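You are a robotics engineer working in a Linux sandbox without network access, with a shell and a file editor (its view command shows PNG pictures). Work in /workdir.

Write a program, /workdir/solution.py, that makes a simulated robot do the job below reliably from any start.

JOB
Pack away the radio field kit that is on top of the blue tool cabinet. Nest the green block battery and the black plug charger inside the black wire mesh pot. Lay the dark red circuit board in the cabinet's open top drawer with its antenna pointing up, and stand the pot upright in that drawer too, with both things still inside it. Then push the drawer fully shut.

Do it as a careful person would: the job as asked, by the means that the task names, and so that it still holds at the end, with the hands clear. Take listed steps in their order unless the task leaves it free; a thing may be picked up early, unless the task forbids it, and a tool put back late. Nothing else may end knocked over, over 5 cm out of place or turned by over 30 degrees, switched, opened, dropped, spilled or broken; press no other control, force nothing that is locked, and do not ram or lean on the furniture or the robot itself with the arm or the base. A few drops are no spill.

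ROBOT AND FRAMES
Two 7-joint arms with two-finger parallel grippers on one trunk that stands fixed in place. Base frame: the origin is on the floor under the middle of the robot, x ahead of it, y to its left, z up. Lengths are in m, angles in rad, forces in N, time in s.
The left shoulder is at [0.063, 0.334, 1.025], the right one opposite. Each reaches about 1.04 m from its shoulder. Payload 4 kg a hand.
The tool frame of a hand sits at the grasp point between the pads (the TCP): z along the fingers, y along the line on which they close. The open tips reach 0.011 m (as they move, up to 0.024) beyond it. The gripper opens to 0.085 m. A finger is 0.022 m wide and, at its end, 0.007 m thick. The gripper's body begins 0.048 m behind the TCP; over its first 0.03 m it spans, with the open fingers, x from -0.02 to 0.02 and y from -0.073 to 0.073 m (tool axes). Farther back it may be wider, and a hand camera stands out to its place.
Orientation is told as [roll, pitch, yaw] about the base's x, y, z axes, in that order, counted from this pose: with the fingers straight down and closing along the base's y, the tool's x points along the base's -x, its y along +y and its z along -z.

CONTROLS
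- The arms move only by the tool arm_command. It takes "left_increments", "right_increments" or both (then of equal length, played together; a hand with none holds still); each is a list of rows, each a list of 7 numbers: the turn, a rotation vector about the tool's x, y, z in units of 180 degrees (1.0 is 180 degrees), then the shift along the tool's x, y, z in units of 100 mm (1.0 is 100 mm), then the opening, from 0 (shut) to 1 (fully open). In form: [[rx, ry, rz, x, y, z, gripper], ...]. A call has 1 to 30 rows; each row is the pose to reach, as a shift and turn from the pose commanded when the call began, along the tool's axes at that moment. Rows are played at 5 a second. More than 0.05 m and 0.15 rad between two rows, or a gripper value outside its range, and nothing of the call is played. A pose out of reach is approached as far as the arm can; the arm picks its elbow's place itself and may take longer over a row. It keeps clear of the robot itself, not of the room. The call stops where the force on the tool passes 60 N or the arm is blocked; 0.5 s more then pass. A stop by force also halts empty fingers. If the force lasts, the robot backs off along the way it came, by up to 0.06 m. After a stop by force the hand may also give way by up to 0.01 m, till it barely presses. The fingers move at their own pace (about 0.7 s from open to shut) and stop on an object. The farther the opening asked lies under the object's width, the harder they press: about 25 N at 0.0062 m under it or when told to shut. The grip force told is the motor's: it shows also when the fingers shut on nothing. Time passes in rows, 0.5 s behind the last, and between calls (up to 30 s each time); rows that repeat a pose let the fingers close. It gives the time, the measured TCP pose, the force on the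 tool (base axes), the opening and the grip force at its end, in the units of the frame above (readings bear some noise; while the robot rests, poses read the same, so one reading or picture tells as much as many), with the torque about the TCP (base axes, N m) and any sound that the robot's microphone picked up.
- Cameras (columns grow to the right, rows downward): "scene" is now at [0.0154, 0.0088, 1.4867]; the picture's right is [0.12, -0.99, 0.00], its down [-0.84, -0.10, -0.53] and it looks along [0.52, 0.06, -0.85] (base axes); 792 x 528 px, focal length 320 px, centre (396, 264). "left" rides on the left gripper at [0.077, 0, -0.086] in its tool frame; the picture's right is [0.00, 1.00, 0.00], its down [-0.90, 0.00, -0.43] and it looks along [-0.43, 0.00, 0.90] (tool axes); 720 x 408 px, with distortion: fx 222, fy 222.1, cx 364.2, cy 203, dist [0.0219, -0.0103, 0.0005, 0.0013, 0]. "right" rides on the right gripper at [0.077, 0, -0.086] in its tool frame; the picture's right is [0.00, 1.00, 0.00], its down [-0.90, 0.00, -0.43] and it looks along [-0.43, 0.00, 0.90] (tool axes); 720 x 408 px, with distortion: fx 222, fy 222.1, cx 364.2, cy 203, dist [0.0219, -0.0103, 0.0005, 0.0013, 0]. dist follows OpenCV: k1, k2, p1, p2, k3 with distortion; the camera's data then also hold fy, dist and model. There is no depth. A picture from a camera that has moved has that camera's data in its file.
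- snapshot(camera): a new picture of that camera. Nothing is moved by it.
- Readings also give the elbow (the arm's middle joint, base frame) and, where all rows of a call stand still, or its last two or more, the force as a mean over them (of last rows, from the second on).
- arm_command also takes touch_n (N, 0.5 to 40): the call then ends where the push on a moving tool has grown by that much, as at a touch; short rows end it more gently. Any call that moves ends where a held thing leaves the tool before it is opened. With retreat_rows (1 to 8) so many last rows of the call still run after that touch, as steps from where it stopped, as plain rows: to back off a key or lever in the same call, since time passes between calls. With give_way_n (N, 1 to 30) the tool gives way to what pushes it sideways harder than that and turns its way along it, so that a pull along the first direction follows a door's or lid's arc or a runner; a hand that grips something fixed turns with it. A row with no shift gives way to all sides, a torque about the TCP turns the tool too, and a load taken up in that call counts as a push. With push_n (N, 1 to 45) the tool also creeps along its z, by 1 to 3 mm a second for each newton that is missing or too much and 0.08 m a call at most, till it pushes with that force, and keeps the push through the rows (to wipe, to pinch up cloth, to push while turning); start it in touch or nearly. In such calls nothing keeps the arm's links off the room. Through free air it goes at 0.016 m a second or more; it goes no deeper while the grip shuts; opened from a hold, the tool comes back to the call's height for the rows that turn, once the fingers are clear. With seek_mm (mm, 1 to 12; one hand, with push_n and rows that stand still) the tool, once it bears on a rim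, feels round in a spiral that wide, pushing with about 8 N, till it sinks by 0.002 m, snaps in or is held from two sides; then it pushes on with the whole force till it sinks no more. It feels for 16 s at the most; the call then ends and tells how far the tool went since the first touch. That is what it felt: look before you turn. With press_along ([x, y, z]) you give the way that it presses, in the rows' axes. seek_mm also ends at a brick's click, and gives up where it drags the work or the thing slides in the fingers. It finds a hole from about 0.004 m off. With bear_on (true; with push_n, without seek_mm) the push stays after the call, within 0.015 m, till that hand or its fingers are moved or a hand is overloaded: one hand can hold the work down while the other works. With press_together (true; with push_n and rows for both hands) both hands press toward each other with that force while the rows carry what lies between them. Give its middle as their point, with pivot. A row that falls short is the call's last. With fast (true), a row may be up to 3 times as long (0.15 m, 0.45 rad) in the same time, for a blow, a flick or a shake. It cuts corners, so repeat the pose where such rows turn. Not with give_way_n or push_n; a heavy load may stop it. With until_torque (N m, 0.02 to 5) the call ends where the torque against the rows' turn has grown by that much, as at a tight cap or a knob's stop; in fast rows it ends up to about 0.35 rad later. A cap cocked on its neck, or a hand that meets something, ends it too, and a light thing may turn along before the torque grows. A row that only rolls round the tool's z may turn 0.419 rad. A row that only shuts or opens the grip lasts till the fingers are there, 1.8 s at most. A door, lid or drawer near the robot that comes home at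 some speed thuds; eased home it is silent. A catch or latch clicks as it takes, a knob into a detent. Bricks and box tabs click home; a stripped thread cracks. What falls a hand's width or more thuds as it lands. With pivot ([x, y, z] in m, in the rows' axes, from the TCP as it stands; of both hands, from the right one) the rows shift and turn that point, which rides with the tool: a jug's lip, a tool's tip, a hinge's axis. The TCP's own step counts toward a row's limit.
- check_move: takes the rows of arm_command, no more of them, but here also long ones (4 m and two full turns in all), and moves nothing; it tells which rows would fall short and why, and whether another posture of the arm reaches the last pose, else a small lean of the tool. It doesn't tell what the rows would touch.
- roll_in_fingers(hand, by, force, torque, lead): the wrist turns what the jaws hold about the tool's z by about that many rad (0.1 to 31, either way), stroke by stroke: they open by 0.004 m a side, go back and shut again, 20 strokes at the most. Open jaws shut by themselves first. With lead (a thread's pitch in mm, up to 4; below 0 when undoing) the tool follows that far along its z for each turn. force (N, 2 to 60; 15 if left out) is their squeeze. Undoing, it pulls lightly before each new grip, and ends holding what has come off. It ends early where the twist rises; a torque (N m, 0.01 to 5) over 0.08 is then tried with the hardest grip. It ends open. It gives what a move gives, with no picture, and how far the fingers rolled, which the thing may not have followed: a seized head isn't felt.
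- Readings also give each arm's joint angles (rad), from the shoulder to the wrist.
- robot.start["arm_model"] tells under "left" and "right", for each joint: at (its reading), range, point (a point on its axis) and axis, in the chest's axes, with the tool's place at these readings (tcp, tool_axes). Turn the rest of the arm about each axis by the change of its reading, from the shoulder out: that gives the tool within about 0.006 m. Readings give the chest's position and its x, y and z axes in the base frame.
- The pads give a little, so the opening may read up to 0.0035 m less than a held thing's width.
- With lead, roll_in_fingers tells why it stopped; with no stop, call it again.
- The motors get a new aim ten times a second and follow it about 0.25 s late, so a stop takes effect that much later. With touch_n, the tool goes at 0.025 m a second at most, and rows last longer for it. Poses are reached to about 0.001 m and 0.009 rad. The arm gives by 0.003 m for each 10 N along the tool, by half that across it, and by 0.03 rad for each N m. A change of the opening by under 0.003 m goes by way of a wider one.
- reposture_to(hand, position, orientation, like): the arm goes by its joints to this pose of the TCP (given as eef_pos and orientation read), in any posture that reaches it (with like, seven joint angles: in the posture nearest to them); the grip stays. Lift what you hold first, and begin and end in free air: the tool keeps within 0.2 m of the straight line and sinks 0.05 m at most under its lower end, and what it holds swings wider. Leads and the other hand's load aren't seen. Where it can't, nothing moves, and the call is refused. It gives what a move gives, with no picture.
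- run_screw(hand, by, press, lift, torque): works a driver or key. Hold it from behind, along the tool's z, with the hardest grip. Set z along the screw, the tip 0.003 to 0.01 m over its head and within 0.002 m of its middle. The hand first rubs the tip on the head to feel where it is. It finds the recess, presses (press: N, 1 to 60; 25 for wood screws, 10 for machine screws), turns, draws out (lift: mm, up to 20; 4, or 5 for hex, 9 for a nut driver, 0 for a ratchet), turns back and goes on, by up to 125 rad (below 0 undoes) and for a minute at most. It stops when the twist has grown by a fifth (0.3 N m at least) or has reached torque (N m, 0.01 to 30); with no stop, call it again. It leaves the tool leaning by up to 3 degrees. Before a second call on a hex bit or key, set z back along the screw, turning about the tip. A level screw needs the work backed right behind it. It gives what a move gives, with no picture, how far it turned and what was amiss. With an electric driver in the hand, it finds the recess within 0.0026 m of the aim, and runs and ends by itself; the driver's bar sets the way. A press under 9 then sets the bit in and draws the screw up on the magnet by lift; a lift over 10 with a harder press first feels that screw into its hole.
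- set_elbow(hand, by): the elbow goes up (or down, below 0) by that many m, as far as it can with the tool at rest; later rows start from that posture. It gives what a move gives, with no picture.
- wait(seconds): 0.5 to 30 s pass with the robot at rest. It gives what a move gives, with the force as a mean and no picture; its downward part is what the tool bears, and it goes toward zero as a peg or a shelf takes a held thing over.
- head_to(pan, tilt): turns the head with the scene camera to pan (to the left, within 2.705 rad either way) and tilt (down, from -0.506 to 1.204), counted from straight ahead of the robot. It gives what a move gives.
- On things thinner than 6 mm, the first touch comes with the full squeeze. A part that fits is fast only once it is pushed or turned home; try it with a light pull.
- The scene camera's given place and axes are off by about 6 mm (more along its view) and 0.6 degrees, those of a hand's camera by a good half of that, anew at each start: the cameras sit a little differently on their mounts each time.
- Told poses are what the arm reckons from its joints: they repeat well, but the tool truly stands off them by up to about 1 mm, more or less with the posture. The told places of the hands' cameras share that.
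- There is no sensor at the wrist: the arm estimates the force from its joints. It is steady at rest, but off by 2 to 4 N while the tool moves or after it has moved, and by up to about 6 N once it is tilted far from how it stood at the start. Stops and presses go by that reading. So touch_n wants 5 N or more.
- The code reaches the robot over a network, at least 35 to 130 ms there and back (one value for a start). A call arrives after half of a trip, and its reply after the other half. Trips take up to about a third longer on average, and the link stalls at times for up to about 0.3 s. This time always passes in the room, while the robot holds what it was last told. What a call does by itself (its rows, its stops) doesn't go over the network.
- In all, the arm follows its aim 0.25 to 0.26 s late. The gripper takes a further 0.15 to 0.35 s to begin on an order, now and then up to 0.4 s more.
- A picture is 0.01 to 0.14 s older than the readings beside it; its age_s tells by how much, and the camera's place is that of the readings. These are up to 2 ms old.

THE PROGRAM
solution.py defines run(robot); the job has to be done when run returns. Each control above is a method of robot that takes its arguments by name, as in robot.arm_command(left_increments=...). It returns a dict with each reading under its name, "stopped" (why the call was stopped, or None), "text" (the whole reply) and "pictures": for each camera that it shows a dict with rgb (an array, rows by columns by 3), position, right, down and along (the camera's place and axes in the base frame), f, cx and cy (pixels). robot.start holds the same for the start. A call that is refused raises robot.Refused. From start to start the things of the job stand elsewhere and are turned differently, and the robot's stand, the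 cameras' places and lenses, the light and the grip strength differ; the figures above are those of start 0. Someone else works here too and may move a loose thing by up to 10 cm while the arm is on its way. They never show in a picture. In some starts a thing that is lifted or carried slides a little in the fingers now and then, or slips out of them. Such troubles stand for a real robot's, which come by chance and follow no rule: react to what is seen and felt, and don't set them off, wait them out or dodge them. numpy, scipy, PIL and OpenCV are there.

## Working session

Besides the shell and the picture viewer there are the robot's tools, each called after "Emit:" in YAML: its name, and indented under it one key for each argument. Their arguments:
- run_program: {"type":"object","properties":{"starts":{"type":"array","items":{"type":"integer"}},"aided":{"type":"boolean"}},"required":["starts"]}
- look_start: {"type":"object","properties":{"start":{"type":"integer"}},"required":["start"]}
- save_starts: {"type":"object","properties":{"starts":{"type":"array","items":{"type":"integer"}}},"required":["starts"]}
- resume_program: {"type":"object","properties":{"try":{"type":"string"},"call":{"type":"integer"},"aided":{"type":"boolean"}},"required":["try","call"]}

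Start 0 reads:
clock: 0.0
left_eef_pos: [0.3557, 0.122, 1.2037]
left_orientation: [0.0, -0.002, -0.003]
left_ft_force: [0.0, 0.0, 0.0]
left_moment: [0.0, 0.0, 0.0]
left_grip_width: 0.0851
left_gripper_force: 0.0
left_joint angles: [0.611, 0.131, 0.0, 1.211, 0.002, 1.799, 2.534]
left_elbow: [0.1082, 0.3031, 1.442]
right_eef_pos: [0.4343, -0.1509, 1.1389]
right_orientation: [0.0, 0.0, 0.0]
right_ft_force: [0.0, 0.0, 0.0]
right_moment: [0.0, 0.0, 0.0]
right_grip_width: 0.0851
right_gripper_force: 0.1
right_joint angles: [0.035, 0.293, -0.59, 1.265, 0.161, 1.63, 2.546]
right_elbow: [0.178, -0.332, 1.4289]
chest position: [-0.0001, 0.0, 1.0247]
chest axes: [[1.0, -0.0002, 0.0], [0.0002, 1.0, 0.0], [0.0, 0.0, 1.0]]
head pan, tilt: [0.122, 1.014]
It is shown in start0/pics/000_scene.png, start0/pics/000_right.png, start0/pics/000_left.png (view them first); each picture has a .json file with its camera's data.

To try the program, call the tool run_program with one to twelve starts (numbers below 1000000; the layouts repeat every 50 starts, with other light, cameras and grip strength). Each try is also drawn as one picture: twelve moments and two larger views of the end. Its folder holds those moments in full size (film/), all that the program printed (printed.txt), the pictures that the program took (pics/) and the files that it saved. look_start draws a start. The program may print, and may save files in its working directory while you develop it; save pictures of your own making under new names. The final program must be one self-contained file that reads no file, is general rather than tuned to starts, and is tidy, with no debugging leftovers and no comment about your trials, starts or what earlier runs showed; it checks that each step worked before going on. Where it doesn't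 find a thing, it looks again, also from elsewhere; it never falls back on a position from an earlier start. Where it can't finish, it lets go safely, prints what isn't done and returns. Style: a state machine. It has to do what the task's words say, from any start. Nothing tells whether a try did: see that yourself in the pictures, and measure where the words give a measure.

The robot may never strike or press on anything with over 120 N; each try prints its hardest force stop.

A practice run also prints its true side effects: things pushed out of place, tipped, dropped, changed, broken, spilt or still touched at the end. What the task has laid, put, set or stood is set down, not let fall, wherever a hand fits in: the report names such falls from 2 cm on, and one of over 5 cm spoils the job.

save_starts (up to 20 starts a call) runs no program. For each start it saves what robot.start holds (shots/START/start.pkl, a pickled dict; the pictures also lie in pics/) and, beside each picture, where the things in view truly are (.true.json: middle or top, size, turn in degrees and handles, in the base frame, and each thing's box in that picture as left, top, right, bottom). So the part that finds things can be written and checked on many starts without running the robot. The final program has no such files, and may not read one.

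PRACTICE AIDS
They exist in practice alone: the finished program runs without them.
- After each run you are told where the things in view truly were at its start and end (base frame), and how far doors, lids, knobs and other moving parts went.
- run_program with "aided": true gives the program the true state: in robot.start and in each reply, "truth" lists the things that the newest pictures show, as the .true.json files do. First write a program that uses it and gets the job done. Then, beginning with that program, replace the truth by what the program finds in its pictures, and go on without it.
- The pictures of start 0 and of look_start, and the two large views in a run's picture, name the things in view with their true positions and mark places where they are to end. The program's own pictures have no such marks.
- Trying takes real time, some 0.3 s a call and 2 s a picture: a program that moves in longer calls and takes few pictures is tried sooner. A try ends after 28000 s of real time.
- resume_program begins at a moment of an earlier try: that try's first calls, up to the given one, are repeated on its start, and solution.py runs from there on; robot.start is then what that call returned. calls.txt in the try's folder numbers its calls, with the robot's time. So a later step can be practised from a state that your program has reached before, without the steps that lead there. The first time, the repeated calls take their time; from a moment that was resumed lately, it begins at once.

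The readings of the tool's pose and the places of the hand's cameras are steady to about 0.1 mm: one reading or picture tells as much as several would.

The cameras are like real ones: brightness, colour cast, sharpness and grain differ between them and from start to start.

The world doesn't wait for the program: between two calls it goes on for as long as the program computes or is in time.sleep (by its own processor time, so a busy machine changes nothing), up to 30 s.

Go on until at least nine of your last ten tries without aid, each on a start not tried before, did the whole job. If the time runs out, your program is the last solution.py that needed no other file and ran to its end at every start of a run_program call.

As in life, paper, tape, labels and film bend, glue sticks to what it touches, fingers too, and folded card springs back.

```bash
cd /workdir; ls -laR . | head -50; cat start0/pics/*.json; nproc; free -g; python3 -V; pip list 2>/dev/null
```

```text
.:
total 16
drwxr-xr-x  4 agent agent 4096 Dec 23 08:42 .
drwxr-xr-x 22 root  root  4096 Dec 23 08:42 ..
drwxr-xr-x  2 agent agent 4096 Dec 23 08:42 pics
drwxr-xr-x  3 agent agent 4096 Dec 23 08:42 start0

./pics:
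total 8
drwxr-xr-x 2 agent agent 4096 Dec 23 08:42 .
drwxr-xr-x 4 agent agent 4096 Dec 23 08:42 ..

./start0:
total 12
drwxr-xr-x 3 agent agent 4096 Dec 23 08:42 .
drwxr-xr-x 4 agent agent 4096 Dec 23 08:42 ..
drwxr-xr-x 2 agent agent 4096 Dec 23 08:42 pics

./start0/pics:
total 1332
drwxr-xr-x 2 agent agent   4096 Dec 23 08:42 .
drwxr-xr-x 3 agent agent   4096 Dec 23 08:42 ..
-rw-r--r-- 1 agent agent    275 Jan  1  1970 000_left.json
-rw-r--r-- 1 agent agent 388897 Jan  1  1970 000_left.png
-rw-r--r-- 1 agent agent    276 Jan  1  1970 000_right.json
-rw-r--r-- 1 agent agent 364589 Jan  1  1970 000_right.png
-rw-r--r-- 1 agent agent    198 Jan  1  1970 000_scene.json
-rw-r--r-- 1 agent agent 584084 Jan  1  1970 000_scene.png
{"position": [0.2798, 0.1226, 1.2894], "right": [0.0026, 1.0, -0.0005], "down": [0.9023, -0.0022, 0.4311], "along": [0.4311, -0.0016, -0.9023], "f": 222.0, "cx": 364.2, "cy": 203.0, "fy": 222.1, "dist": [0.0219, -0.0103, 0.0005, 0.0013, 0], "model": "radial", "age_s": 0.036}{"position": [0.3574, -0.1518, 1.2242], "right": [-0.0002, 1.0, -0.0009], "down": [0.9029, 0.0006, 0.4297], "along": [0.4297, -0.0007, -0.9029], "f": 222.0, "cx": 364.2, "cy": 203.0, "fy": 222.1, "dist": [0.0219, -0.0103, 0.0005, 0.0013, 0], "model": "radial", "age_s": 0.024}{"position": [0.0154, 0.0088, 1.4867], "right": [0.1222, -0.9925, 0.0], "down": [-0.8424, -0.1037, -0.5288], "along": [0.5249, 0.0646, -0.8487], "f": 320.2, "cx": 396.0, "cy": 264.0, "age_s": 0.041}2
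               total        used        free      shared  buff/cache   available
Mem:               3           0           3           0           0           3
Swap:              0           0           0
Python 3.13.15
```

View /workdir/start0/pics/000_scene.png

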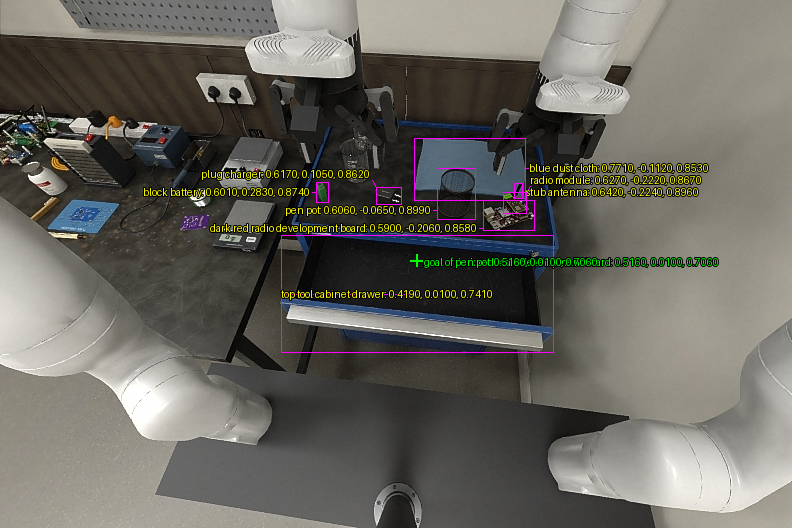

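View /workdir/start0/pics/000_right.png

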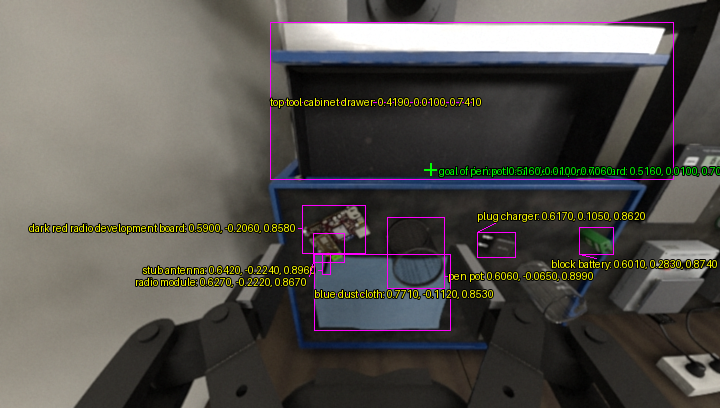

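View /workdir/start0/pics/000_left.png

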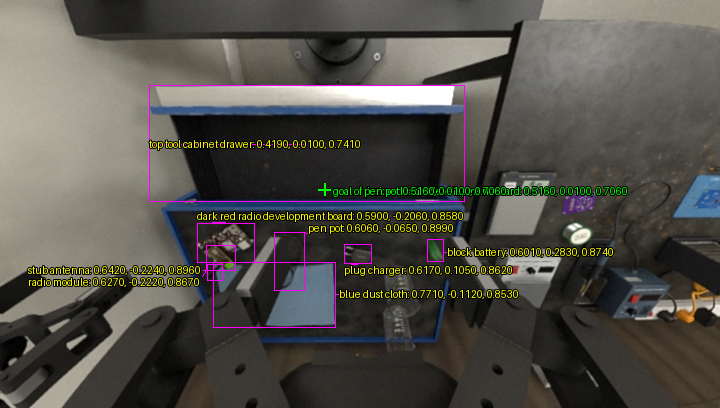

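Emit:
save_starts:
  starts: [0,1,2,3,4,5,6,7,8,9,10,11,12,13,14,15,16,17,18,19]

```text
shots/0: start.pkl, pics/000_scene.true.json, pics/000_right.true.json, pics/000_left.true.json
shots/1: start.pkl, pics/000_scene.true.json, pics/000_right.true.json, pics/000_left.true.json
shots/2: start.pkl, pics/000_scene.true.json, pics/000_right.true.json, pics/000_left.true.json
shots/3: start.pkl, pics/000_scene.true.json, pics/000_right.true.json, pics/000_left.true.json
shots/4: start.pkl, pics/000_scene.true.json, pics/000_right.true.json, pics/000_left.true.json
shots/5: start.pkl, pics/000_scene.true.json, pics/000_right.true.json, pics/000_left.true.json
shots/6: start.pkl, pics/000_scene.true.json, pics/000_right.true.json, pics/000_left.true.json
shots/7: start.pkl, pics/000_scene.true.json, pics/000_right.true.json, pics/000_left.true.json
shots/8: start.pkl, pics/000_scene.true.json, pics/000_right.true.json, pics/000_left.true.json
shots/9: start.pkl, pics/000_scene.true.json, pics/000_right.true.json, pics/000_left.true.json
shots/10: start.pkl, pics/000_scene.true.json, pics/000_right.true.json, pics/000_left.true.json
shots/11: start.pkl, pics/000_scene.true.json, pics/000_right.true.json, pics/000_left.true.json
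shots/12: start.pkl, pics/000_scene.true.json, pics/000_right.true.json, pics/000_left.true.json
shots/13: start.pkl, pics/000_scene.true.json, pics/000_right.true.json, pics/000_left.true.json
shots/14: start.pkl, pics/000_scene.true.json, pics/000_right.true.json, pics/000_left.true.json
shots/15: start.pkl, pics/000_scene.true.json, pics/000_right.true.json, pics/000_left.true.json
shots/16: start.pkl, pics/000_scene.true.json, pics/000_right.true.json, pics/000_left.true.json
shots/17: start.pkl, pics/000_scene.true.json, pics/000_right.true.json, pics/000_left.true.json
shots/18: start.pkl, pics/000_scene.true.json, pics/000_right.true.json, pics/000_left.true.json
shots/19: start.pkl, pics/000_scene.true.json, pics/000_right.true.json, pics/000_left.true.json
```

```bash
cd /workdir; ls -R shots/0; cat shots/0/pics/000_scene.true.json; python3 -c "
import pickle
d=pickle.load(open('shots/0/start.pkl','rb'))
for k,v in d.items():
    if k=='pictures':
        for c,p in v.items(): print(c,{a:(b.shape if hasattr(b,'shape') else b) for a,b in p.items()})
    else: print(k,repr(v))
"; python3 -c "import cv2,scipy,numpy;print(cv2.__version__,scipy.__version__,numpy.__version__)"; python3 -c "import matplotlib"; python3 -c "import torch";  python3 -c "import sklearn"; which gcc cc g++
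```

```text
shots/0:
pics
start.pkl

shots/0/pics:
000_left.json
000_left.png
000_left.true.json
000_right.json
000_right.png
000_right.true.json
000_scene.json
000_scene.png
000_scene.true.json
{"time_s": 0.0, "things": [{"name": "block battery", "centre": [0.601, 0.283, 0.874], "size": [0.026, 0.018, 0.048], "yaw": 36.0, "tilt": 0, "foot_top_z": [0.85, 0.898], "box": [316, 182, 328, 202]}, {"name": "pen pot", "centre": [0.606, -0.065, 0.899], "size": [0.08, 0.08, 0.098], "yaw": -93.0, "tilt": 0, "foot_top_z": [0.85, 0.948], "box": [437, 168, 475, 219]}, {"name": "plug charger", "centre": [0.617, 0.105, 0.862], "size": [0.062, 0.036, 0.024], "yaw": -104.0, "tilt": 0, "foot_top_z": [0.85, 0.874], "box": [376, 187, 401, 204]}, {"name": "dark red radio development board", "centre": [0.59, -0.206, 0.858], "size": [0.061, 0.116, 0.016], "yaw": 28.0, "tilt": 0, "foot_top_z": [0.85, 0.865], "box": [483, 200, 534, 230]}, {"name": "top tool cabinet drawer inside", "top": [0.516, 0.01, 0.706], "size": [0.58, 0.402], "yaw": -90.0}, {"name": "top tool cabinet drawer", "centre": [0.419, 0.01, 0.741], "handles": [[0.263, 0.01, 0.802]], "moves": "slides", "axis": [-1.0, 0.0, 0.0], "now": 0.2, "shut_open": [0.0, 0.375], "box": [281, 235, 553, 352]}, {"name": "stub antenna", "centre": [0.642, -0.224, 0.896], "size": [0.008, 0.008, 0.049], "yaw": 28.0, "tilt": 0, "foot_top_z": [0.872, 0.92], "box": [514, 183, 522, 198]}, {"name": "radio module", "centre": [0.627, -0.222, 0.867], "size": [0.066, 0.031, 0.009], "yaw": 28.0, "tilt": 0, "foot_top_z": [0.862, 0.871], "box": [503, 192, 526, 213]}, {"name": "blue dust cloth", "centre": [0.771, -0.112, 0.853], "corners": [[0.877, -0.262, 0.855], [0.879, 0.035, 0.853], [0.655, 0.042, 0.855], [0.653, -0.255, 0.854]], "top_z": 0.855, "own_corners":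 [[0.655, 0.042, 0.855], [0.653, -0.255, 0.854], [0.877, -0.262, 0.855], [0.879, 0.035, 0.853]], "lies_open": 1.0, "box": [414, 138, 525, 200]}]}stopped None
text 'clock: 0.0\nleft_eef_pos: [0.3557, 0.122, 1.2037]\nleft_orientation: [0.0, -0.002, -0.003]\nleft_ft_force: [0.0, 0.0, 0.0]\nleft_moment: [0.0, 0.0, 0.0]\nleft_grip_width: 0.0851\nleft_gripper_force: 0.0\nleft_joint angles: [0.611, 0.131, 0.0, 1.211, 0.002, 1.799, 2.534]\nleft_elbow: [0.1082, 0.3031, 1.442]\nright_eef_pos: [0.4343, -0.1509, 1.1389]\nright_orientation: [0.0, 0.0, 0.0]\nright_ft_force: [0.0, 0.0, 0.0]\nright_moment: [0.0, 0.0, 0.0]\nright_grip_width: 0.0851\nright_gripper_force: 0.1\nright_joint angles: [0.035, 0.293, -0.59, 1.265, 0.161, 1.63, 2.546]\nright_elbow: [0.178, -0.332, 1.4289]\nchest position: [-0.0001, 0.0, 1.0247]\nchest axes: [[1.0, -0.0002, 0.0], [0.0002, 1.0, 0.0], [0.0, 0.0, 1.0]]\nhead pan, tilt: [0.122, 1.014]'
clock 0.0
left_eef_pos [0.3557, 0.122, 1.2037]
left_orientation [0.0, -0.002, -0.003]
left_ft_force [0.0, 0.0, 0.0]
left_moment [0.0, 0.0, 0.0]
left_grip_width 0.0851
left_gripper_force 0.0
left_joint angles [0.611, 0.131, 0.0, 1.211, 0.002, 1.799, 2.534]
left_elbow [0.1082, 0.3031, 1.442]
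right_eef_pos [0.4343, -0.1509, 1.1389]
right_orientation [0.0, 0.0, 0.0]
right_ft_force [0.0, 0.0, 0.0]
right_moment [0.0, 0.0, 0.0]
right_grip_width 0.0851
right_gripper_force 0.1
right_joint angles [0.035, 0.293, -0.59, 1.265, 0.161, 1.63, 2.546]
right_elbow [0.178, -0.332, 1.4289]
chest position [-0.0001, 0.0, 1.0247]
chest axes [[1.0, -0.0002, 0.0], [0.0002, 1.0, 0.0], [0.0, 0.0, 1.0]]
head pan, tilt [0.122, 1.014]
scene {'position': (3,), 'right': (3,), 'down': (3,), 'along': (3,), 'f': 320.2, 'cx': 396.0, 'cy': 264.0, 'age_s': 0.041, 'rgb': (528, 792, 3)}
right {'position': (3,), 'right': (3,), 'down': (3,), 'along': (3,), 'f': 222.0, 'cx': 364.2, 'cy': 203.0, 'fy': 222.1, 'dist': (5,), 'model': 'radial', 'age_s': 0.024, 'rgb': (408, 720, 3)}
left {'position': (3,), 'right': (3,), 'down': (3,), 'along': (3,), 'f': 222.0, 'cx': 364.2, 'cy': 203.0, 'fy': 222.1, 'dist': (5,), 'model': 'radial', 'age_s': 0.036, 'rgb': (408, 720, 3)}
arm_model {'left': {'at': [0.61034, 0.13055, 0.00017, 1.21196, 0.0014, 1.79856, 2.53457], 'range': [[-3.05433, 3.05433], [-2.19911, 2.19911], [-3.05433, 3.05433], [0.03491, 2.53073], [-3.05433, 3.05433], [-2.04204, 2.04204], [-3.05433, 3.05433]], 'point': [[0.06, 0.33, -0.1284], [0.0631, 0.3344, 0.0], [0.0892, 0.3239, 0.2086], [0.108, 0.303, 0.4172], [0.2707, 0.1815, 0.4643], [0.3552, 0.1222, 0.4883], [0.3553, 0.1222, 0.3209]], 'axis': [[0.0, 0.0, -1.0], [0.5732, 0.8195, 0.0], [0.1067, -0.0746, 0.9915], [0.5729, 0.8196, 0.0], [0.7983, -0.5581, 0.2263], [0.5727, 0.8198, 0.0014], [0.0011, 0.0009, -1.0]], 'slides': [False, False, False, False, False, False, False], 'tcp': [0.3554, 0.1223, 0.1788], 'tool_axes': [[-1.0, 0.0027, -0.0011], [0.0027, 1.0, 0.0009], [0.0011, 0.0009, -1.0]]}, 'right': {'at': [0.03491, 0.29287, -0.5901, 1.26467, 0.16109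, 1.63049, 2.54661], 'range': [[-3.05433, 3.05433], [-2.19911, 2.19911], [-3.05433, 3.05433], [0.03491, 2.53073], [-3.05433, 3.05433], [-2.04204, 2.04204], [-3.05433, 3.05433]], 'point': [[0.06, -0.33, -0.1284], [0.0602, -0.3354, 0.0], [0.1211, -0.3396, 0.2014], [0.1783, -0.3323, 0.4039], [0.3469, -0.2105, 0.4173], [0.4344, -0.151, 0.4237], [0.4343, -0.1508, 0.2562]], 'axis': [[0.0, 0.0, 1.0], [-0.0349, 0.9994, 0.0], [-0.2886, -0.0101, -0.9574], [-0.5614, 0.8118, 0.1607], [-0.8265, -0.5598, -0.0598], [-0.5608, 0.8279, 0.0006], [0.0003, -0.0005, 1.0]], 'slides': [False, False, False, False, False, False, False], 'tcp': [0.4342, -0.1507, 0.1142], 'tool_axes': [[-1.0, -0.0003, 0.0003], [-0.0003, 1.0, 0.0005], [-0.0003, 0.0005, -1.0]]}}
4.12.0 1.16.1 2.3.5Traceback (most recent call last):
  File "<string>", line 1, in <module>
    import matplotlib
ModuleNotFoundError: No module named 'matplotlib'
Traceback (most recent call last):
  File "<string>", line 1, in <module>
    import torch
ModuleNotFoundError: No module named 'torch'
Traceback (most recent call last):
  File "<string>", line 1, in <module>
    import sklearn
ModuleNotFoundError: No module named 'sklearn'
which: no gcc in (/usr/local/sbin:/usr/local/bin:/usr/sbin:/usr/bin:/sbin:/bin)
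which: no cc in (/usr/local/sbin:/usr/local/bin:/usr/sbin:/usr/bin:/sbin:/bin)
which: no g++ in (/usr/local/sbin:/usr/local/bin:/usr/sbin:/usr/bin:/sbin:/bin)
```

Emit:
save_starts:
  starts: [20,21,22,23,24,25,26,27,28,29,30,31,32,33,34,35,36,37,38,39]

```text
shots/20: start.pkl, pics/000_scene.true.json, pics/000_right.true.json, pics/000_left.true.json
shots/21: start.pkl, pics/000_scene.true.json, pics/000_right.true.json, pics/000_left.true.json
shots/22: start.pkl, pics/000_scene.true.json, pics/000_right.true.json, pics/000_left.true.json
shots/23: start.pkl, pics/000_scene.true.json, pics/000_right.true.json, pics/000_left.true.json
shots/24: start.pkl, pics/000_scene.true.json, pics/000_right.true.json, pics/000_left.true.json
shots/25: start.pkl, pics/000_scene.true.json, pics/000_right.true.json, pics/000_left.true.json
shots/26: start.pkl, pics/000_scene.true.json, pics/000_right.true.json, pics/000_left.true.json
shots/27: start.pkl, pics/000_scene.true.json, pics/000_right.true.json, pics/000_left.true.json
shots/28: start.pkl, pics/000_scene.true.json, pics/000_right.true.json, pics/000_left.true.json
shots/29: start.pkl, pics/000_scene.true.json, pics/000_right.true.json, pics/000_left.true.json
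shots/30: start.pkl, pics/000_scene.true.json, pics/000_right.true.json, pics/000_left.true.json
shots/31: start.pkl, pics/000_scene.true.json, pics/000_right.true.json, pics/000_left.true.json
shots/32: start.pkl, pics/000_scene.true.json, pics/000_right.true.json, pics/000_left.true.json
shots/33: start.pkl, pics/000_scene.true.json, pics/000_right.true.json, pics/000_left.true.json
shots/34: start.pkl, pics/000_scene.true.json, pics/000_right.true.json, pics/000_left.true.json
shots/35: start.pkl, pics/000_scene.true.json, pics/000_right.true.json, pics/000_left.true.json
shots/36: start.pkl, pics/000_scene.true.json, pics/000_right.true.json, pics/000_left.true.json
shots/37: start.pkl, pics/000_scene.true.json, pics/000_right.true.json, pics/000_left.true.json
shots/38: start.pkl, pics/000_scene.true.json, pics/000_right.true.json, pics/000_left.true.json
shots/39: start.pkl, pics/000_scene.true.json, pics/000_right.true.json, pics/000_left.true.json
```

```bash
cd /workdir; cat > tab.py <<'E'
import json,pickle,sys
for s in range(40):
    T={}
    for c in ['scene','left','right']:
        for t in json.load(open(f'shots/{s}/pics/000_{c}.true.json'))['things']:
            T.setdefault(t['name'],t)
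    d=pickle.load(open(f'shots/{s}/start.pkl','rb'))
    print('==',s,d['left_eef_pos'],d['right_eef_pos'],d['chest position'],d['head pan, tilt'],d['pictures']['scene']['f'])
    for n,t in T.items():
        if n in('stub antenna','radio module') and s>3: continue
        if s>11 and 'drawer' not in n: 
            continue
        print('  ',n[:22],{k:v for k,v in t.items() if k not in('name','box','corners','own_corners','moves','shut_open','lies_open')})
E
python3 tab.py
```

```text
== 0 [0.3557, 0.122, 1.2037] [0.4343, -0.1509, 1.1389] [-0.0001, 0.0, 1.0247] [0.122, 1.014] 320.2
   block battery {'centre': [0.601, 0.283, 0.874], 'size': [0.026, 0.018, 0.048], 'yaw': 36.0, 'tilt': 0, 'foot_top_z': [0.85, 0.898]}
   pen pot {'centre': [0.606, -0.065, 0.899], 'size': [0.08, 0.08, 0.098], 'yaw': -93.0, 'tilt': 0, 'foot_top_z': [0.85, 0.948]}
   plug charger {'centre': [0.617, 0.105, 0.862], 'size': [0.062, 0.036, 0.024], 'yaw': -104.0, 'tilt': 0, 'foot_top_z': [0.85, 0.874]}
   dark red radio develop {'centre': [0.59, -0.206, 0.858], 'size': [0.061, 0.116, 0.016], 'yaw': 28.0, 'tilt': 0, 'foot_top_z': [0.85, 0.865]}
   top tool cabinet drawe {'top': [0.516, 0.01, 0.706], 'size': [0.58, 0.402], 'yaw': -90.0}
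   top tool cabinet drawe {'centre': [0.419, 0.01, 0.741], 'handles': [[0.263, 0.01, 0.802]], 'axis': [-1.0, 0.0, 0.0], 'now': 0.2}
   stub antenna {'centre': [0.642, -0.224, 0.896], 'size': [0.008, 0.008, 0.049], 'yaw': 28.0, 'tilt': 0, 'foot_top_z': [0.872, 0.92]}
   radio module {'centre': [0.627, -0.222, 0.867], 'size': [0.066, 0.031, 0.009], 'yaw': 28.0, 'tilt': 0, 'foot_top_z': [0.862, 0.871]}
   blue dust cloth {'centre': [0.771, -0.112, 0.853], 'top_z': 0.855}
== 1 [0.3619, 0.1024, 1.1643] [0.3863, -0.2483, 1.1395] [-0.0001, 0.0001, 1.0249] [-0.059, 0.93] 376.4
   block battery {'centre': [0.913, 0.032, 0.874], 'size': [0.026, 0.018, 0.048], 'yaw': -87.0, 'tilt': 0, 'foot_top_z': [0.85, 0.898]}
   pen pot {'centre': [0.705, -0.098, 0.899], 'size': [0.08, 0.08, 0.098], 'yaw': -114.0, 'tilt': 0, 'foot_top_z': [0.85, 0.948]}
   plug charger {'centre': [0.681, 0.173, 0.862], 'size': [0.062, 0.036, 0.024], 'yaw': 116.0, 'tilt': 0, 'foot_top_z': [0.85, 0.874]}
   dark red radio develop {'centre': [0.725, -0.306, 0.858], 'size': [0.061, 0.116, 0.016], 'yaw': 14.0, 'tilt': 0, 'foot_top_z': [0.85, 0.865]}
   top tool cabinet drawe {'top': [0.666, -0.09, 0.706], 'size': [0.58, 0.402], 'yaw': -90.0}
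   top tool cabinet drawe {'centre': [0.569, -0.09, 0.741], 'handles': [[0.413, -0.09, 0.802]], 'axis': [-1.0, 0.0, 0.0], 'now': 0.2}
== 2 [0.3488, 0.141, 1.1738] [0.3388, -0.1637, 1.1703] [-0.0001, 0.0001, 1.0249] [0.173, 0.969] 303.3
   block battery {'centre': [0.61, 0.1, 0.874], 'size': [0.026, 0.018, 0.048], 'yaw': -174.0, 'tilt': 0, 'foot_top_z': [0.85, 0.898]}
   pen pot {'centre': [0.593, -0.04, 0.899], 'size': [0.08, 0.08, 0.098], 'yaw': -139.0, 'tilt': 0, 'foot_top_z': [0.85, 0.948]}
   plug charger {'centre': [0.602, 0.19, 0.862], 'size': [0.062, 0.036, 0.024], 'yaw': -129.0, 'tilt': 0, 'foot_top_z': [0.85, 0.874]}
   dark red radio develop {'centre': [0.562, -0.257, 0.858], 'size': [0.061, 0.116, 0.016], 'yaw': 9.0, 'tilt': 0, 'foot_top_z': [0.85, 0.865]}
   top tool cabinet drawe {'top': [0.516, -0.04, 0.706], 'size': [0.58, 0.402], 'yaw': -90.0}
   top tool cabinet drawe {'centre': [0.419, -0.04, 0.741], 'handles': [[0.263, -0.04, 0.802]], 'axis': [-1.0, 0.0, 0.0], 'now': 0.2}
   stub antenna {'centre': [0.605, -0.291, 0.896], 'size': [0.008, 0.008, 0.049], 'yaw': 9.0, 'tilt': 0, 'foot_top_z': [0.872, 0.92]}
   radio module {'centre': [0.592, -0.284, 0.867], 'size': [0.066, 0.031, 0.009], 'yaw': 9.0, 'tilt': 0, 'foot_top_z': [0.862, 0.871]}
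   TARE key {'centre': [0.461, 0.397, 0.822], 'handles': [[0.461, 0.397, 0.824]], 'axis': [0.0, 0.0, -1.0], 'now': -0.0}
== 3 [0.4284, 0.167, 1.1388] [0.3617, -0.1026, 1.1393] [0.0001, 0.0, 1.0247] [0.222, 0.881] 394.2
   block battery {'centre': [0.751, -0.043, 0.874], 'size': [0.026, 0.018, 0.048], 'yaw': 8.0, 'tilt': 0, 'foot_top_z': [0.85, 0.898]}
   pen pot {'centre': [0.913, 0.105, 0.899], 'size': [0.08, 0.08, 0.098], 'yaw': -177.0, 'tilt': 0, 'foot_top_z': [0.85, 0.948]}
   plug charger {'centre': [0.682, 0.209, 0.862], 'size': [0.062, 0.036, 0.024], 'yaw': 140.0, 'tilt': 0, 'foot_top_z': [0.85, 0.874]}
   dark red radio develop {'centre': [0.744, -0.197, 0.858], 'size': [0.061, 0.116, 0.016], 'yaw': 159.0, 'tilt': 0, 'foot_top_z': [0.85, 0.865]}
   top tool cabinet drawe {'top': [0.666, 0.01, 0.706], 'size': [0.58, 0.402], 'yaw': -90.0}
   top tool cabinet drawe {'centre': [0.569, 0.01, 0.741], 'handles': [[0.413, 0.01, 0.802]], 'axis': [-1.0, 0.0, 0.0], 'now': 0.2}
   stub antenna {'centre': [0.722, -0.146, 0.896], 'size': [0.008, 0.008, 0.049], 'yaw': 159.0, 'tilt': 0, 'foot_top_z': [0.872, 0.92]}
== 4 [0.3497, 0.1402, 1.2152] [0.4241, -0.1787, 1.139] [0.0001, -0.0, 1.0247] [0.14, 0.935] 392.3
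   block battery {'centre': [0.849, 0.025, 0.874], 'size': [0.026, 0.018, 0.048], 'yaw': 143.0, 'tilt': 0, 'foot_top_z': [0.85, 0.898]}
   pen pot {'centre': [0.77, -0.06, 0.899], 'size': [0.08, 0.08, 0.098], 'yaw': -90.0, 'tilt': 0, 'foot_top_z': [0.85, 0.948]}
   plug charger {'centre': [0.74, 0.196, 0.862], 'size': [0.062, 0.036, 0.024], 'yaw': -137.0, 'tilt': 0, 'foot_top_z': [0.85, 0.874]}
   dark red radio develop {'centre': [0.749, -0.215, 0.859], 'size': [0.061, 0.116, 0.016], 'yaw': 112.0, 'tilt': 2, 'foot_top_z': [0.85, 0.869]}
   top tool cabinet drawe {'top': [0.716, -0.04, 0.706], 'size': [0.58, 0.402], 'yaw': -90.0}
   top tool cabinet drawe {'centre': [0.619, -0.04, 0.741], 'handles': [[0.463, -0.04, 0.802]], 'axis': [-1.0, 0.0, 0.0], 'now': 0.2}
== 5 [0.3524, 0.1311, 1.2195] [0.4144, -0.2008, 1.1389] [0.0001, 0.0002, 1.0248] [0.213, 0.997] 295.3
   block battery {'centre': [0.641, -0.037, 0.874], 'size': [0.026, 0.018, 0.048], 'yaw': 91.0, 'tilt': 0, 'foot_top_z': [0.85, 0.898]}
   pen pot {'centre': [0.696, 0.047, 0.899], 'size': [0.08, 0.08, 0.098], 'yaw': -170.0, 'tilt': 0, 'foot_top_z': [0.85, 0.948]}
   plug charger {'centre': [0.537, 0.025, 0.862], 'size': [0.062, 0.036, 0.024], 'yaw': 126.0, 'tilt': 0, 'foot_top_z': [0.85, 0.874]}
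   dark red radio develop {'centre': [0.578, -0.278, 0.858], 'size': [0.061, 0.116, 0.016], 'yaw': -16.0, 'tilt': 0, 'foot_top_z': [0.85, 0.865]}
   top tool cabinet drawe {'top': [0.516, -0.04, 0.706], 'size': [0.58, 0.402], 'yaw': -90.0}
   top tool cabinet drawe {'centre': [0.419, -0.04, 0.741], 'handles': [[0.263, -0.04, 0.802]], 'axis': [-1.0, 0.0, 0.0], 'now': 0.2}
== 6 [0.4411, 0.1301, 1.1391] [0.3362, -0.1684, 1.2173] [-0.0002, -0.0, 1.0246] [-0.305, 0.998] 295.7
   block battery {'centre': [0.783, 0.085, 0.874], 'size': [0.026, 0.018, 0.048], 'yaw': 116.0, 'tilt': 0, 'foot_top_z': [0.85, 0.898]}
   pen pot {'centre': [0.65, -0.015, 0.899], 'size': [0.08, 0.08, 0.098], 'yaw': -104.0, 'tilt': 0, 'foot_top_z': [0.85, 0.948]}
   plug charger {'centre': [0.672, 0.204, 0.862], 'size': [0.062, 0.036, 0.024], 'yaw': 58.0, 'tilt': 0, 'foot_top_z': [0.85, 0.874]}
   dark red radio develop {'centre': [0.665, -0.299, 0.858], 'size': [0.061, 0.116, 0.016], 'yaw': 89.0, 'tilt': 0, 'foot_top_z': [0.85, 0.865]}
   top tool cabinet drawe {'top': [0.616, -0.04, 0.706], 'size': [0.58, 0.402], 'yaw': -90.0}
   top tool cabinet drawe {'centre': [0.519, -0.04, 0.741], 'handles': [[0.363, -0.04, 0.802]], 'axis': [-1.0, 0.0, 0.0], 'now': 0.2}
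   TARE key {'centre': [0.561, 0.397, 0.822], 'handles': [[0.561, 0.397, 0.824]], 'axis': [0.0, 0.0, -1.0], 'now': -0.0}
   empty beaker {'centre': [0.8, 0.16, 0.897], 'size': [0.075, 0.071, 0.095], 'yaw': -90.0, 'tilt': 0, 'foot_top_z': [0.85, 0.945]}
== 7 [0.4597, 0.0279, 1.1823] [0.3388, -0.3115, 1.2004] [-0.0, -0.0001, 1.0249] [-0.169, 1.047] 358.5
   block battery {'centre': [0.6, -0.039, 0.874], 'size': [0.026, 0.018, 0.048], 'yaw': -169.0, 'tilt': 0, 'foot_top_z': [0.85, 0.898]}
   pen pot {'centre': [0.56, -0.223, 0.899], 'size': [0.08, 0.08, 0.098], 'yaw': -13.0, 'tilt': 0, 'foot_top_z': [0.85, 0.948]}
   plug charger {'centre': [0.678, 0.011, 0.862], 'size': [0.062, 0.036, 0.024], 'yaw': -147.0, 'tilt': 0, 'foot_top_z': [0.85, 0.874]}
   dark red radio develop {'centre': [0.582, -0.357, 0.859], 'size': [0.061, 0.116, 0.016], 'yaw': 146.0, 'tilt': 1, 'foot_top_z': [0.85, 0.868]}
   top tool cabinet drawe {'top': [0.516, -0.09, 0.706], 'size': [0.58, 0.402], 'yaw': -90.0}
   top tool cabinet drawe {'centre': [0.419, -0.09, 0.741], 'handles': [[0.263, -0.09, 0.802]], 'axis': [-1.0, 0.0, 0.0], 'now': 0.2}
   empty beaker {'centre': [0.7, 0.11, 0.897], 'size': [0.075, 0.071, 0.095], 'yaw': -90.0, 'tilt': 0, 'foot_top_z': [0.85, 0.945]}
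== 8 [0.4208, 0.184, 1.1391] [0.393, -0.2387, 1.1809] [0.0001, 0.0, 1.0248] [-0.04, 0.962] 388.4
   block battery {'centre': [0.831, 0.011, 0.874], 'size': [0.026, 0.018, 0.048], 'yaw': 23.0, 'tilt': 0, 'foot_top_z': [0.85, 0.898]}
   pen pot {'centre': [0.648, -0.072, 0.899], 'size': [0.08, 0.08, 0.098], 'yaw': 5.0, 'tilt': 0, 'foot_top_z': [0.85, 0.948]}
   plug charger {'centre': [0.659, 0.254, 0.862], 'size': [0.062, 0.036, 0.024], 'yaw': 171.0, 'tilt': 0, 'foot_top_z': [0.85, 0.874]}
   dark red radio develop {'centre': [0.679, -0.276, 0.858], 'size': [0.061, 0.116, 0.016], 'yaw': 66.0, 'tilt': 0, 'foot_top_z': [0.85, 0.865]}
   top tool cabinet drawe {'top': [0.616, -0.04, 0.706], 'size': [0.58, 0.402], 'yaw': -90.0}
   top tool cabinet drawe {'centre': [0.519, -0.04, 0.741], 'handles': [[0.363, -0.04, 0.802]], 'axis': [-1.0, 0.0, 0.0], 'now': 0.2}
   TARE key {'centre': [0.561, 0.397, 0.822], 'handles': [[0.561, 0.397, 0.824]], 'axis': [0.0, 0.0, -1.0], 'now': -0.0}
== 9 [0.3441, 0.1521, 1.179] [0.3458, -0.1496, 1.1793] [0.0002, 0.0, 1.0247] [-0.194, 0.747] 378.8
   block battery {'centre': [0.886, -0.035, 0.874], 'size': [0.026, 0.018, 0.048], 'yaw': 178.0, 'tilt': 0, 'foot_top_z': [0.85, 0.898]}
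   pen pot {'centre': [0.799, -0.014, 0.899], 'size': [0.08, 0.08, 0.098], 'yaw': -69.0, 'tilt': 0, 'foot_top_z': [0.85, 0.948]}
   plug charger {'centre': [0.901, 0.095, 0.862], 'size': [0.062, 0.036, 0.024], 'yaw': 174.0, 'tilt': 0, 'foot_top_z': [0.85, 0.874]}
   dark red radio develop {'centre': [0.842, -0.19, 0.858], 'size': [0.061, 0.116, 0.016], 'yaw': -179.0, 'tilt': 0, 'foot_top_z': [0.85, 0.865]}
   top tool cabinet drawe {'top': [0.766, 0.01, 0.706], 'size': [0.58, 0.402], 'yaw': -90.0}
   top tool cabinet drawe {'centre': [0.669, 0.01, 0.741], 'handles': [[0.513, 0.01, 0.802]], 'axis': [-1.0, 0.0, 0.0], 'now': 0.2}
== 10 [0.3489, 0.1409, 1.1631] [0.4316, -0.1587, 1.1392] [0.0, 0.0001, 1.0247] [-0.262, 0.782] 367.6
   block battery {'centre': [0.871, 0.236, 0.874], 'size': [0.026, 0.018, 0.048], 'yaw': -135.0, 'tilt': 0, 'foot_top_z': [0.85, 0.898]}
   pen pot {'centre': [0.787, 0.005, 0.899], 'size': [0.08, 0.08, 0.098], 'yaw': 164.0, 'tilt': 0, 'foot_top_z': [0.85, 0.948]}
   plug charger {'centre': [0.78, 0.165, 0.862], 'size': [0.062, 0.036, 0.024], 'yaw': 136.0, 'tilt': 0, 'foot_top_z': [0.85, 0.874]}
   dark red radio develop {'centre': [0.772, -0.252, 0.858], 'size': [0.061, 0.116, 0.016], 'yaw': 148.0, 'tilt': 0, 'foot_top_z': [0.85, 0.865]}
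   top tool cabinet drawe {'top': [0.716, -0.04, 0.706], 'size': [0.58, 0.402], 'yaw': -90.0}
   top tool cabinet drawe {'centre': [0.619, -0.04, 0.741], 'handles': [[0.463, -0.04, 0.802]], 'axis': [-1.0, 0.0, 0.0], 'now': 0.2}
== 11 [0.4259, 0.1735, 1.1394] [0.3268, -0.1863, 1.1971] [0.0, 0.0001, 1.0249] [-0.044, 0.913] 352.0
   block battery {'centre': [0.713, 0.251, 0.874], 'size': [0.026, 0.018, 0.048], 'yaw': -71.0, 'tilt': 0, 'foot_top_z': [0.85, 0.898]}
   pen pot {'centre': [0.604, -0.142, 0.899], 'size': [0.08, 0.08, 0.098], 'yaw': 164.0, 'tilt': 0, 'foot_top_z': [0.85, 0.948]}
   plug charger {'centre': [0.643, 0.164, 0.862], 'size': [0.062, 0.036, 0.024], 'yaw': 71.0, 'tilt': 0, 'foot_top_z': [0.85, 0.874]}
   dark red radio develop {'centre': [0.641, -0.287, 0.858], 'size': [0.061, 0.116, 0.016], 'yaw': -163.0, 'tilt': 0, 'foot_top_z': [0.85, 0.865]}
   top tool cabinet drawe {'top': [0.566, -0.04, 0.706], 'size': [0.58, 0.402], 'yaw': -90.0}
   top tool cabinet drawe {'centre': [0.469, -0.04, 0.741], 'handles': [[0.313, -0.04, 0.802]], 'axis': [-1.0, 0.0, 0.0], 'now': 0.2}
   TARE key {'centre': [0.511, 0.397, 0.822], 'handles': [[0.511, 0.397, 0.824]], 'axis': [0.0, 0.0, -1.0], 'now': -0.0}
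   empty beaker {'centre': [0.75, 0.16, 0.897], 'size': [0.075, 0.071, 0.095], 'yaw': -90.0, 'tilt': 0, 'foot_top_z': [0.85, 0.945]}
   parts scale {'centre': [0.565, 0.435, 0.811], 'size': [0.12, 0.165, 0.023], 'yaw': -90.0, 'tilt': 0, 'foot_top_z': [0.8, 0.823]}
== 12 [0.359, 0.1123, 1.1685] [0.3425, -0.156, 1.1995] [-0.0, -0.0, 1.0248] [-0.194, 0.874] 374.1
   top tool cabinet drawe {'top': [0.566, -0.09, 0.706], 'size': [0.58, 0.402], 'yaw': -90.0}
   top tool cabinet drawe {'centre': [0.469, -0.09, 0.741], 'handles': [[0.313, -0.09, 0.802]], 'axis': [-1.0, 0.0, 0.0], 'now': 0.2}
== 13 [0.3309, 0.1773, 1.1827] [0.4215, -0.1833, 1.1386] [0.0, -0.0001, 1.0248] [0.215, 0.759] 335.3
   top tool cabinet drawe {'top': [0.666, 0.01, 0.706], 'size': [0.58, 0.402], 'yaw': -90.0}
   top tool cabinet drawe {'centre': [0.569, 0.01, 0.741], 'handles': [[0.413, 0.01, 0.802]], 'axis': [-1.0, 0.0, 0.0], 'now': 0.2}
== 14 [0.4229, 0.1792, 1.1394] [0.4206, -0.1862, 1.1395] [-0.0001, -0.0001, 1.0248] [-0.22, 1.045] 381.4
   top tool cabinet drawe {'top': [0.516, -0.04, 0.706], 'size': [0.58, 0.402], 'yaw': -90.0}
   top tool cabinet drawe {'centre': [0.419, -0.04, 0.741], 'handles': [[0.263, -0.04, 0.802]], 'axis': [-1.0, 0.0, 0.0], 'now': 0.2}
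== 15 [0.3367, 0.5441, 1.162] [0.4122, -0.2042, 1.1397] [-0.0, 0.0001, 1.0248] [-0.267, 1.014] 393.0
   top tool cabinet drawe {'top': [0.566, -0.09, 0.706], 'size': [0.58, 0.402], 'yaw': -90.0}
   top tool cabinet drawe {'centre': [0.469, -0.09, 0.741], 'handles': [[0.313, -0.09, 0.802]], 'axis': [-1.0, 0.0, 0.0], 'now': 0.2}
== 16 [0.4272, 0.1708, 1.1394] [0.3291, -0.1821, 1.1913] [-0.0001, 0.0001, 1.025] [-0.182, 0.824] 312.3
   top tool cabinet drawe {'top': [0.566, -0.04, 0.706], 'size': [0.58, 0.402], 'yaw': -90.0}
   top tool cabinet drawe {'centre': [0.469, -0.04, 0.741], 'handles': [[0.313, -0.04, 0.802]], 'axis': [-1.0, 0.0, 0.0], 'now': 0.2}
== 17 [0.3692, 0.072, 1.1389] [0.3374, -0.1664, 1.1724] [0.0, -0.0, 1.0247] [0.094, 0.986] 311.6
   top tool cabinet drawe {'top': [0.516, -0.09, 0.706], 'size': [0.58, 0.402], 'yaw': -90.0}
   top tool cabinet drawe {'centre': [0.419, -0.09, 0.741], 'handles': [[0.263, -0.09, 0.802]], 'axis': [-1.0, 0.0, 0.0], 'now': 0.2}
== 18 [0.3313, 0.1782, 1.2061] [0.3416, -0.1563, 1.21] [0.0, -0.0, 1.0247] [0.255, 0.979] 314.9
   top tool cabinet drawe {'top': [0.666, 0.01, 0.706], 'size': [0.58, 0.402], 'yaw': -90.0}
   top tool cabinet drawe {'centre': [0.569, 0.01, 0.741], 'handles': [[0.413, 0.01, 0.802]], 'axis': [-1.0, 0.0, 0.0], 'now': 0.2}
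== 19 [0.297, 0.586, 1.1391] [0.4252, -0.1757, 1.1384] [-0.0001, 0.0003, 1.0249] [-0.154, 0.782] 321.4
   top tool cabinet drawe {'top': [0.666, 0.01, 0.706], 'size': [0.58, 0.402], 'yaw': -90.0}
   top tool cabinet drawe {'centre': [0.569, 0.01, 0.741], 'handles': [[0.413, 0.01, 0.802]], 'axis': [-1.0, 0.0, 0.0], 'now': 0.2}
== 20 [0.3487, 0.1418, 1.1592] [0.3305, -0.1796, 1.1907] [0.0001, 0.0002, 1.0249] [0.047, 0.962] 310.7
   top tool cabinet drawe {'top': [0.566, -0.04, 0.706], 'size': [0.58, 0.402], 'yaw': -90.0}
   top tool cabinet drawe {'centre': [0.469, -0.04, 0.741], 'handles': [[0.313, -0.04, 0.802]], 'axis': [-1.0, 0.0, 0.0], 'now': 0.2}
== 21 [0.3558, 0.1234, 1.1824] [0.3283, -0.1843, 1.2153] [0.0, 0.0001, 1.0246] [0.051, 0.885] 338.5
   top tool cabinet drawe {'top': [0.566, -0.09, 0.706], 'size': [0.58, 0.402], 'yaw': -90.0}
   top tool cabinet drawe {'centre': [0.469, -0.09, 0.741], 'handles': [[0.313, -0.09, 0.802]], 'axis': [-1.0, 0.0, 0.0], 'now': 0.2}
== 22 [0.3434, 0.1529, 1.223] [0.3412, -0.1587, 1.182] [0.0002, -0.0001, 1.0249] [-0.314, 0.988] 302.8
   top tool cabinet drawe {'top': [0.716, -0.04, 0.706], 'size': [0.58, 0.402], 'yaw': -90.0}
   top tool cabinet drawe {'centre': [0.619, -0.04, 0.741], 'handles': [[0.463, -0.04, 0.802]], 'axis': [-1.0, 0.0, 0.0], 'now': 0.2}
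== 23 [0.4132, 0.202, 1.1642] [0.401, -0.2249, 1.1744] [-0.0001, -0.0002, 1.0248] [0.117, 0.852] 365.3
   top tool cabinet drawe {'top': [0.716, -0.04, 0.706], 'size': [0.58, 0.402], 'yaw': -90.0}
   top tool cabinet drawe {'centre': [0.619, -0.04, 0.741], 'handles': [[0.463, -0.04, 0.802]], 'axis': [-1.0, 0.0, 0.0], 'now': 0.2}
== 24 [0.3458, 0.1472, 1.1641] [0.4249, -0.1735, 1.139] [0.0001, 0.0, 1.0247] [0.028, 0.913] 303.8
   top tool cabinet drawe {'top': [0.666, -0.09, 0.706], 'size': [0.58, 0.402], 'yaw': -90.0}
   top tool cabinet drawe {'centre': [0.569, -0.09, 0.741], 'handles': [[0.413, -0.09, 0.802]], 'axis': [-1.0, 0.0, 0.0], 'now': 0.2}
== 25 [0.3293, 0.1819, 1.2237] [0.3431, -0.1543, 1.2109] [0.0001, -0.0001, 1.0247] [0.08, 0.815] 385.6
   top tool cabinet drawe {'top': [0.666, 0.01, 0.706], 'size': [0.58, 0.402], 'yaw': -90.0}
   top tool cabinet drawe {'centre': [0.569, 0.01, 0.741], 'handles': [[0.413, 0.01, 0.802]], 'axis': [-1.0, 0.0, 0.0], 'now': 0.2}
== 26 [0.3663, 0.0857, 1.1391] [0.3234, -0.1909, 1.2102] [-0.0, -0.0, 1.0247] [0.017, 0.955] 364.5
   top tool cabinet drawe {'top': [0.666, -0.09, 0.706], 'size': [0.58, 0.402], 'yaw': -90.0}
   top tool cabinet drawe {'centre': [0.569, -0.09, 0.741], 'handles': [[0.413, -0.09, 0.802]], 'axis': [-1.0, 0.0, 0.0], 'now': 0.2}
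== 27 [0.358, 0.1147, 1.176] [0.3526, -0.1324, 1.212] [0.0, -0.0001, 1.0248] [0.005, 0.78] 370.0
   top tool cabinet drawe {'top': [0.716, -0.04, 0.706], 'size': [0.58, 0.402], 'yaw': -90.0}
   top tool cabinet drawe {'centre': [0.619, -0.04, 0.741], 'handles': [[0.463, -0.04, 0.802]], 'axis': [-1.0, 0.0, 0.0], 'now': 0.2}
== 28 [0.3548, 0.1261, 1.1902] [0.3554, -0.123, 1.1966] [-0.0001, 0.0001, 1.0248] [-0.04, 0.845] 369.5
   top tool cabinet drawe {'top': [0.616, -0.04, 0.706], 'size': [0.58, 0.402], 'yaw': -90.0}
   top tool cabinet drawe {'centre': [0.519, -0.04, 0.741], 'handles': [[0.363, -0.04, 0.802]], 'axis': [-1.0, 0.0, 0.0], 'now': 0.2}
== 29 [0.3347, 0.1726, 1.2243] [0.3572, -0.1174, 1.1757] [-0.0002, 0.0, 1.025] [0.091, 0.785] 376.1
   top tool cabinet drawe {'top': [0.766, 0.01, 0.706], 'size': [0.58, 0.402], 'yaw': -90.0}
   top tool cabinet drawe {'centre': [0.669, 0.01, 0.741], 'handles': [[0.513, 0.01, 0.802]], 'axis': [-1.0, 0.0, 0.0], 'now': 0.2}
== 30 [0.3586, 0.1131, 1.1774] [0.3399, -0.1611, 1.216] [-0.0002, -0.0002, 1.0248] [0.052, 0.934] 318.8
   top tool cabinet drawe {'top': [0.566, -0.09, 0.706], 'size': [0.58, 0.402], 'yaw': -90.0}
   top tool cabinet drawe {'centre': [0.469, -0.09, 0.741], 'handles': [[0.313, -0.09, 0.802]], 'axis': [-1.0, 0.0, 0.0], 'now': 0.2}
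== 31 [0.3363, 0.1682, 1.183] [0.4007, -0.2251, 1.1393] [-0.0, 0.0, 1.0249] [0.312, 1.03] 319.5
   top tool cabinet drawe {'top': [0.666, 0.01, 0.706], 'size': [0.58, 0.402], 'yaw': -90.0}
   top tool cabinet drawe {'centre': [0.569, 0.01, 0.741], 'handles': [[0.413, 0.01, 0.802]], 'axis': [-1.0, 0.0, 0.0], 'now': 0.2}
== 32 [0.357, 0.1194, 1.1789] [0.4121, -0.2052, 1.1393] [-0.0, 0.0002, 1.0249] [0.061, 0.927] 351.0
   top tool cabinet drawe {'top': [0.616, -0.04, 0.706], 'size': [0.58, 0.402], 'yaw': -90.0}
   top tool cabinet drawe {'centre': [0.519, -0.04, 0.741], 'handles': [[0.363, -0.04, 0.802]], 'axis': [-1.0, 0.0, 0.0], 'now': 0.2}
== 33 [0.3348, 0.1714, 1.1786] [0.3537, -0.1282, 1.1808] [-0.0, 0.0002, 1.025] [-0.054, 0.887] 405.4
   top tool cabinet drawe {'top': [0.616, -0.04, 0.706], 'size': [0.58, 0.402], 'yaw': -90.0}
   top tool cabinet drawe {'centre': [0.519, -0.04, 0.741], 'handles': [[0.363, -0.04, 0.802]], 'axis': [-1.0, 0.0, 0.0], 'now': 0.2}
== 34 [0.3671, 0.0808, 1.139] [0.4326, -0.329, 1.1391] [-0.0002, -0.0, 1.0248] [0.028, 0.986] 397.4
   top tool cabinet drawe {'top': [0.566, -0.09, 0.706], 'size': [0.58, 0.402], 'yaw': -90.0}
   top tool cabinet drawe {'centre': [0.469, -0.09, 0.741], 'handles': [[0.313, -0.09, 0.802]], 'axis': [-1.0, 0.0, 0.0], 'now': 0.2}
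== 35 [0.353, 0.1308, 1.2101] [0.4171, -0.1948, 1.1398] [0.0002, 0.0001, 1.0248] [-0.084, 0.873] 358.3
   top tool cabinet drawe {'top': [0.566, 0.01, 0.706], 'size': [0.58, 0.402], 'yaw': -90.0}
   top tool cabinet drawe {'centre': [0.469, 0.01, 0.741], 'handles': [[0.313, 0.01, 0.802]], 'axis': [-1.0, 0.0, 0.0], 'now': 0.2}
== 36 [0.348, 0.1433, 1.1826] [0.4171, -0.1931, 1.1385] [0.0, 0.0, 1.0249] [-0.11, 0.913] 388.1
   top tool cabinet drawe {'top': [0.716, -0.04, 0.706], 'size': [0.58, 0.402], 'yaw': -90.0}
   top tool cabinet drawe {'centre': [0.619, -0.04, 0.741], 'handles': [[0.463, -0.04, 0.802]], 'axis': [-1.0, 0.0, 0.0], 'now': 0.2}
== 37 [0.3171, 0.5677, 1.1904] [0.4117, -0.2041, 1.1389] [-0.0001, -0.0, 1.0247] [0.007, 0.951] 334.9
   top tool cabinet drawe {'top': [0.616, -0.04, 0.706], 'size': [0.58, 0.402], 'yaw': -90.0}
   top tool cabinet drawe {'centre': [0.519, -0.04, 0.741], 'handles': [[0.363, -0.04, 0.802]], 'axis': [-1.0, 0.0, 0.0], 'now': 0.2}
== 38 [0.3439, 0.1518, 1.2064] [0.4163, -0.1943, 1.1391] [-0.0001, -0.0001, 1.0248] [0.188, 0.904] 331.9
   top tool cabinet drawe {'top': [0.566, -0.04, 0.706], 'size': [0.58, 0.402], 'yaw': -90.0}
   top tool cabinet drawe {'centre': [0.469, -0.04, 0.741], 'handles': [[0.313, -0.04, 0.802]], 'axis': [-1.0, 0.0, 0.0], 'now': 0.2}
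== 39 [0.4189, 0.1893, 1.1393] [0.4054, -0.2171, 1.1392] [-0.0001, 0.0, 1.0247] [0.199, 0.949] 367.5
   top tool cabinet drawe {'top': [0.566, 0.01, 0.706], 'size': [0.58, 0.402], 'yaw': -90.0}
   top tool cabinet drawe {'centre': [0.469, 0.01, 0.741], 'handles': [[0.313, 0.01, 0.802]], 'axis': [-1.0, 0.0, 0.0], 'now': 0.2}
```

```bash
cd /workdir; mkdir -p v; cat > mont.py <<'E'
import cv2,numpy as np,sys
for k in range(0,40,8):
    ims=[]
    for s in range(k,k+8):
        im=cv2.imread(f'shots/{s}/pics/000_scene.png')[90:380,220:620]
        im=cv2.resize(im,None,fx=1.25,fy=1.25,interpolation=cv2.INTER_CUBIC)
        cv2.putText(im,str(s),(5,20),0,0.7,(0,255,255),2)
        ims.append(im)
    cv2.imwrite(f'v/m{k}.png',np.vstack([np.hstack(ims[:4]),np.hstack(ims[4:])]))
E
python3 mont.py
```

```text
(no output)
```

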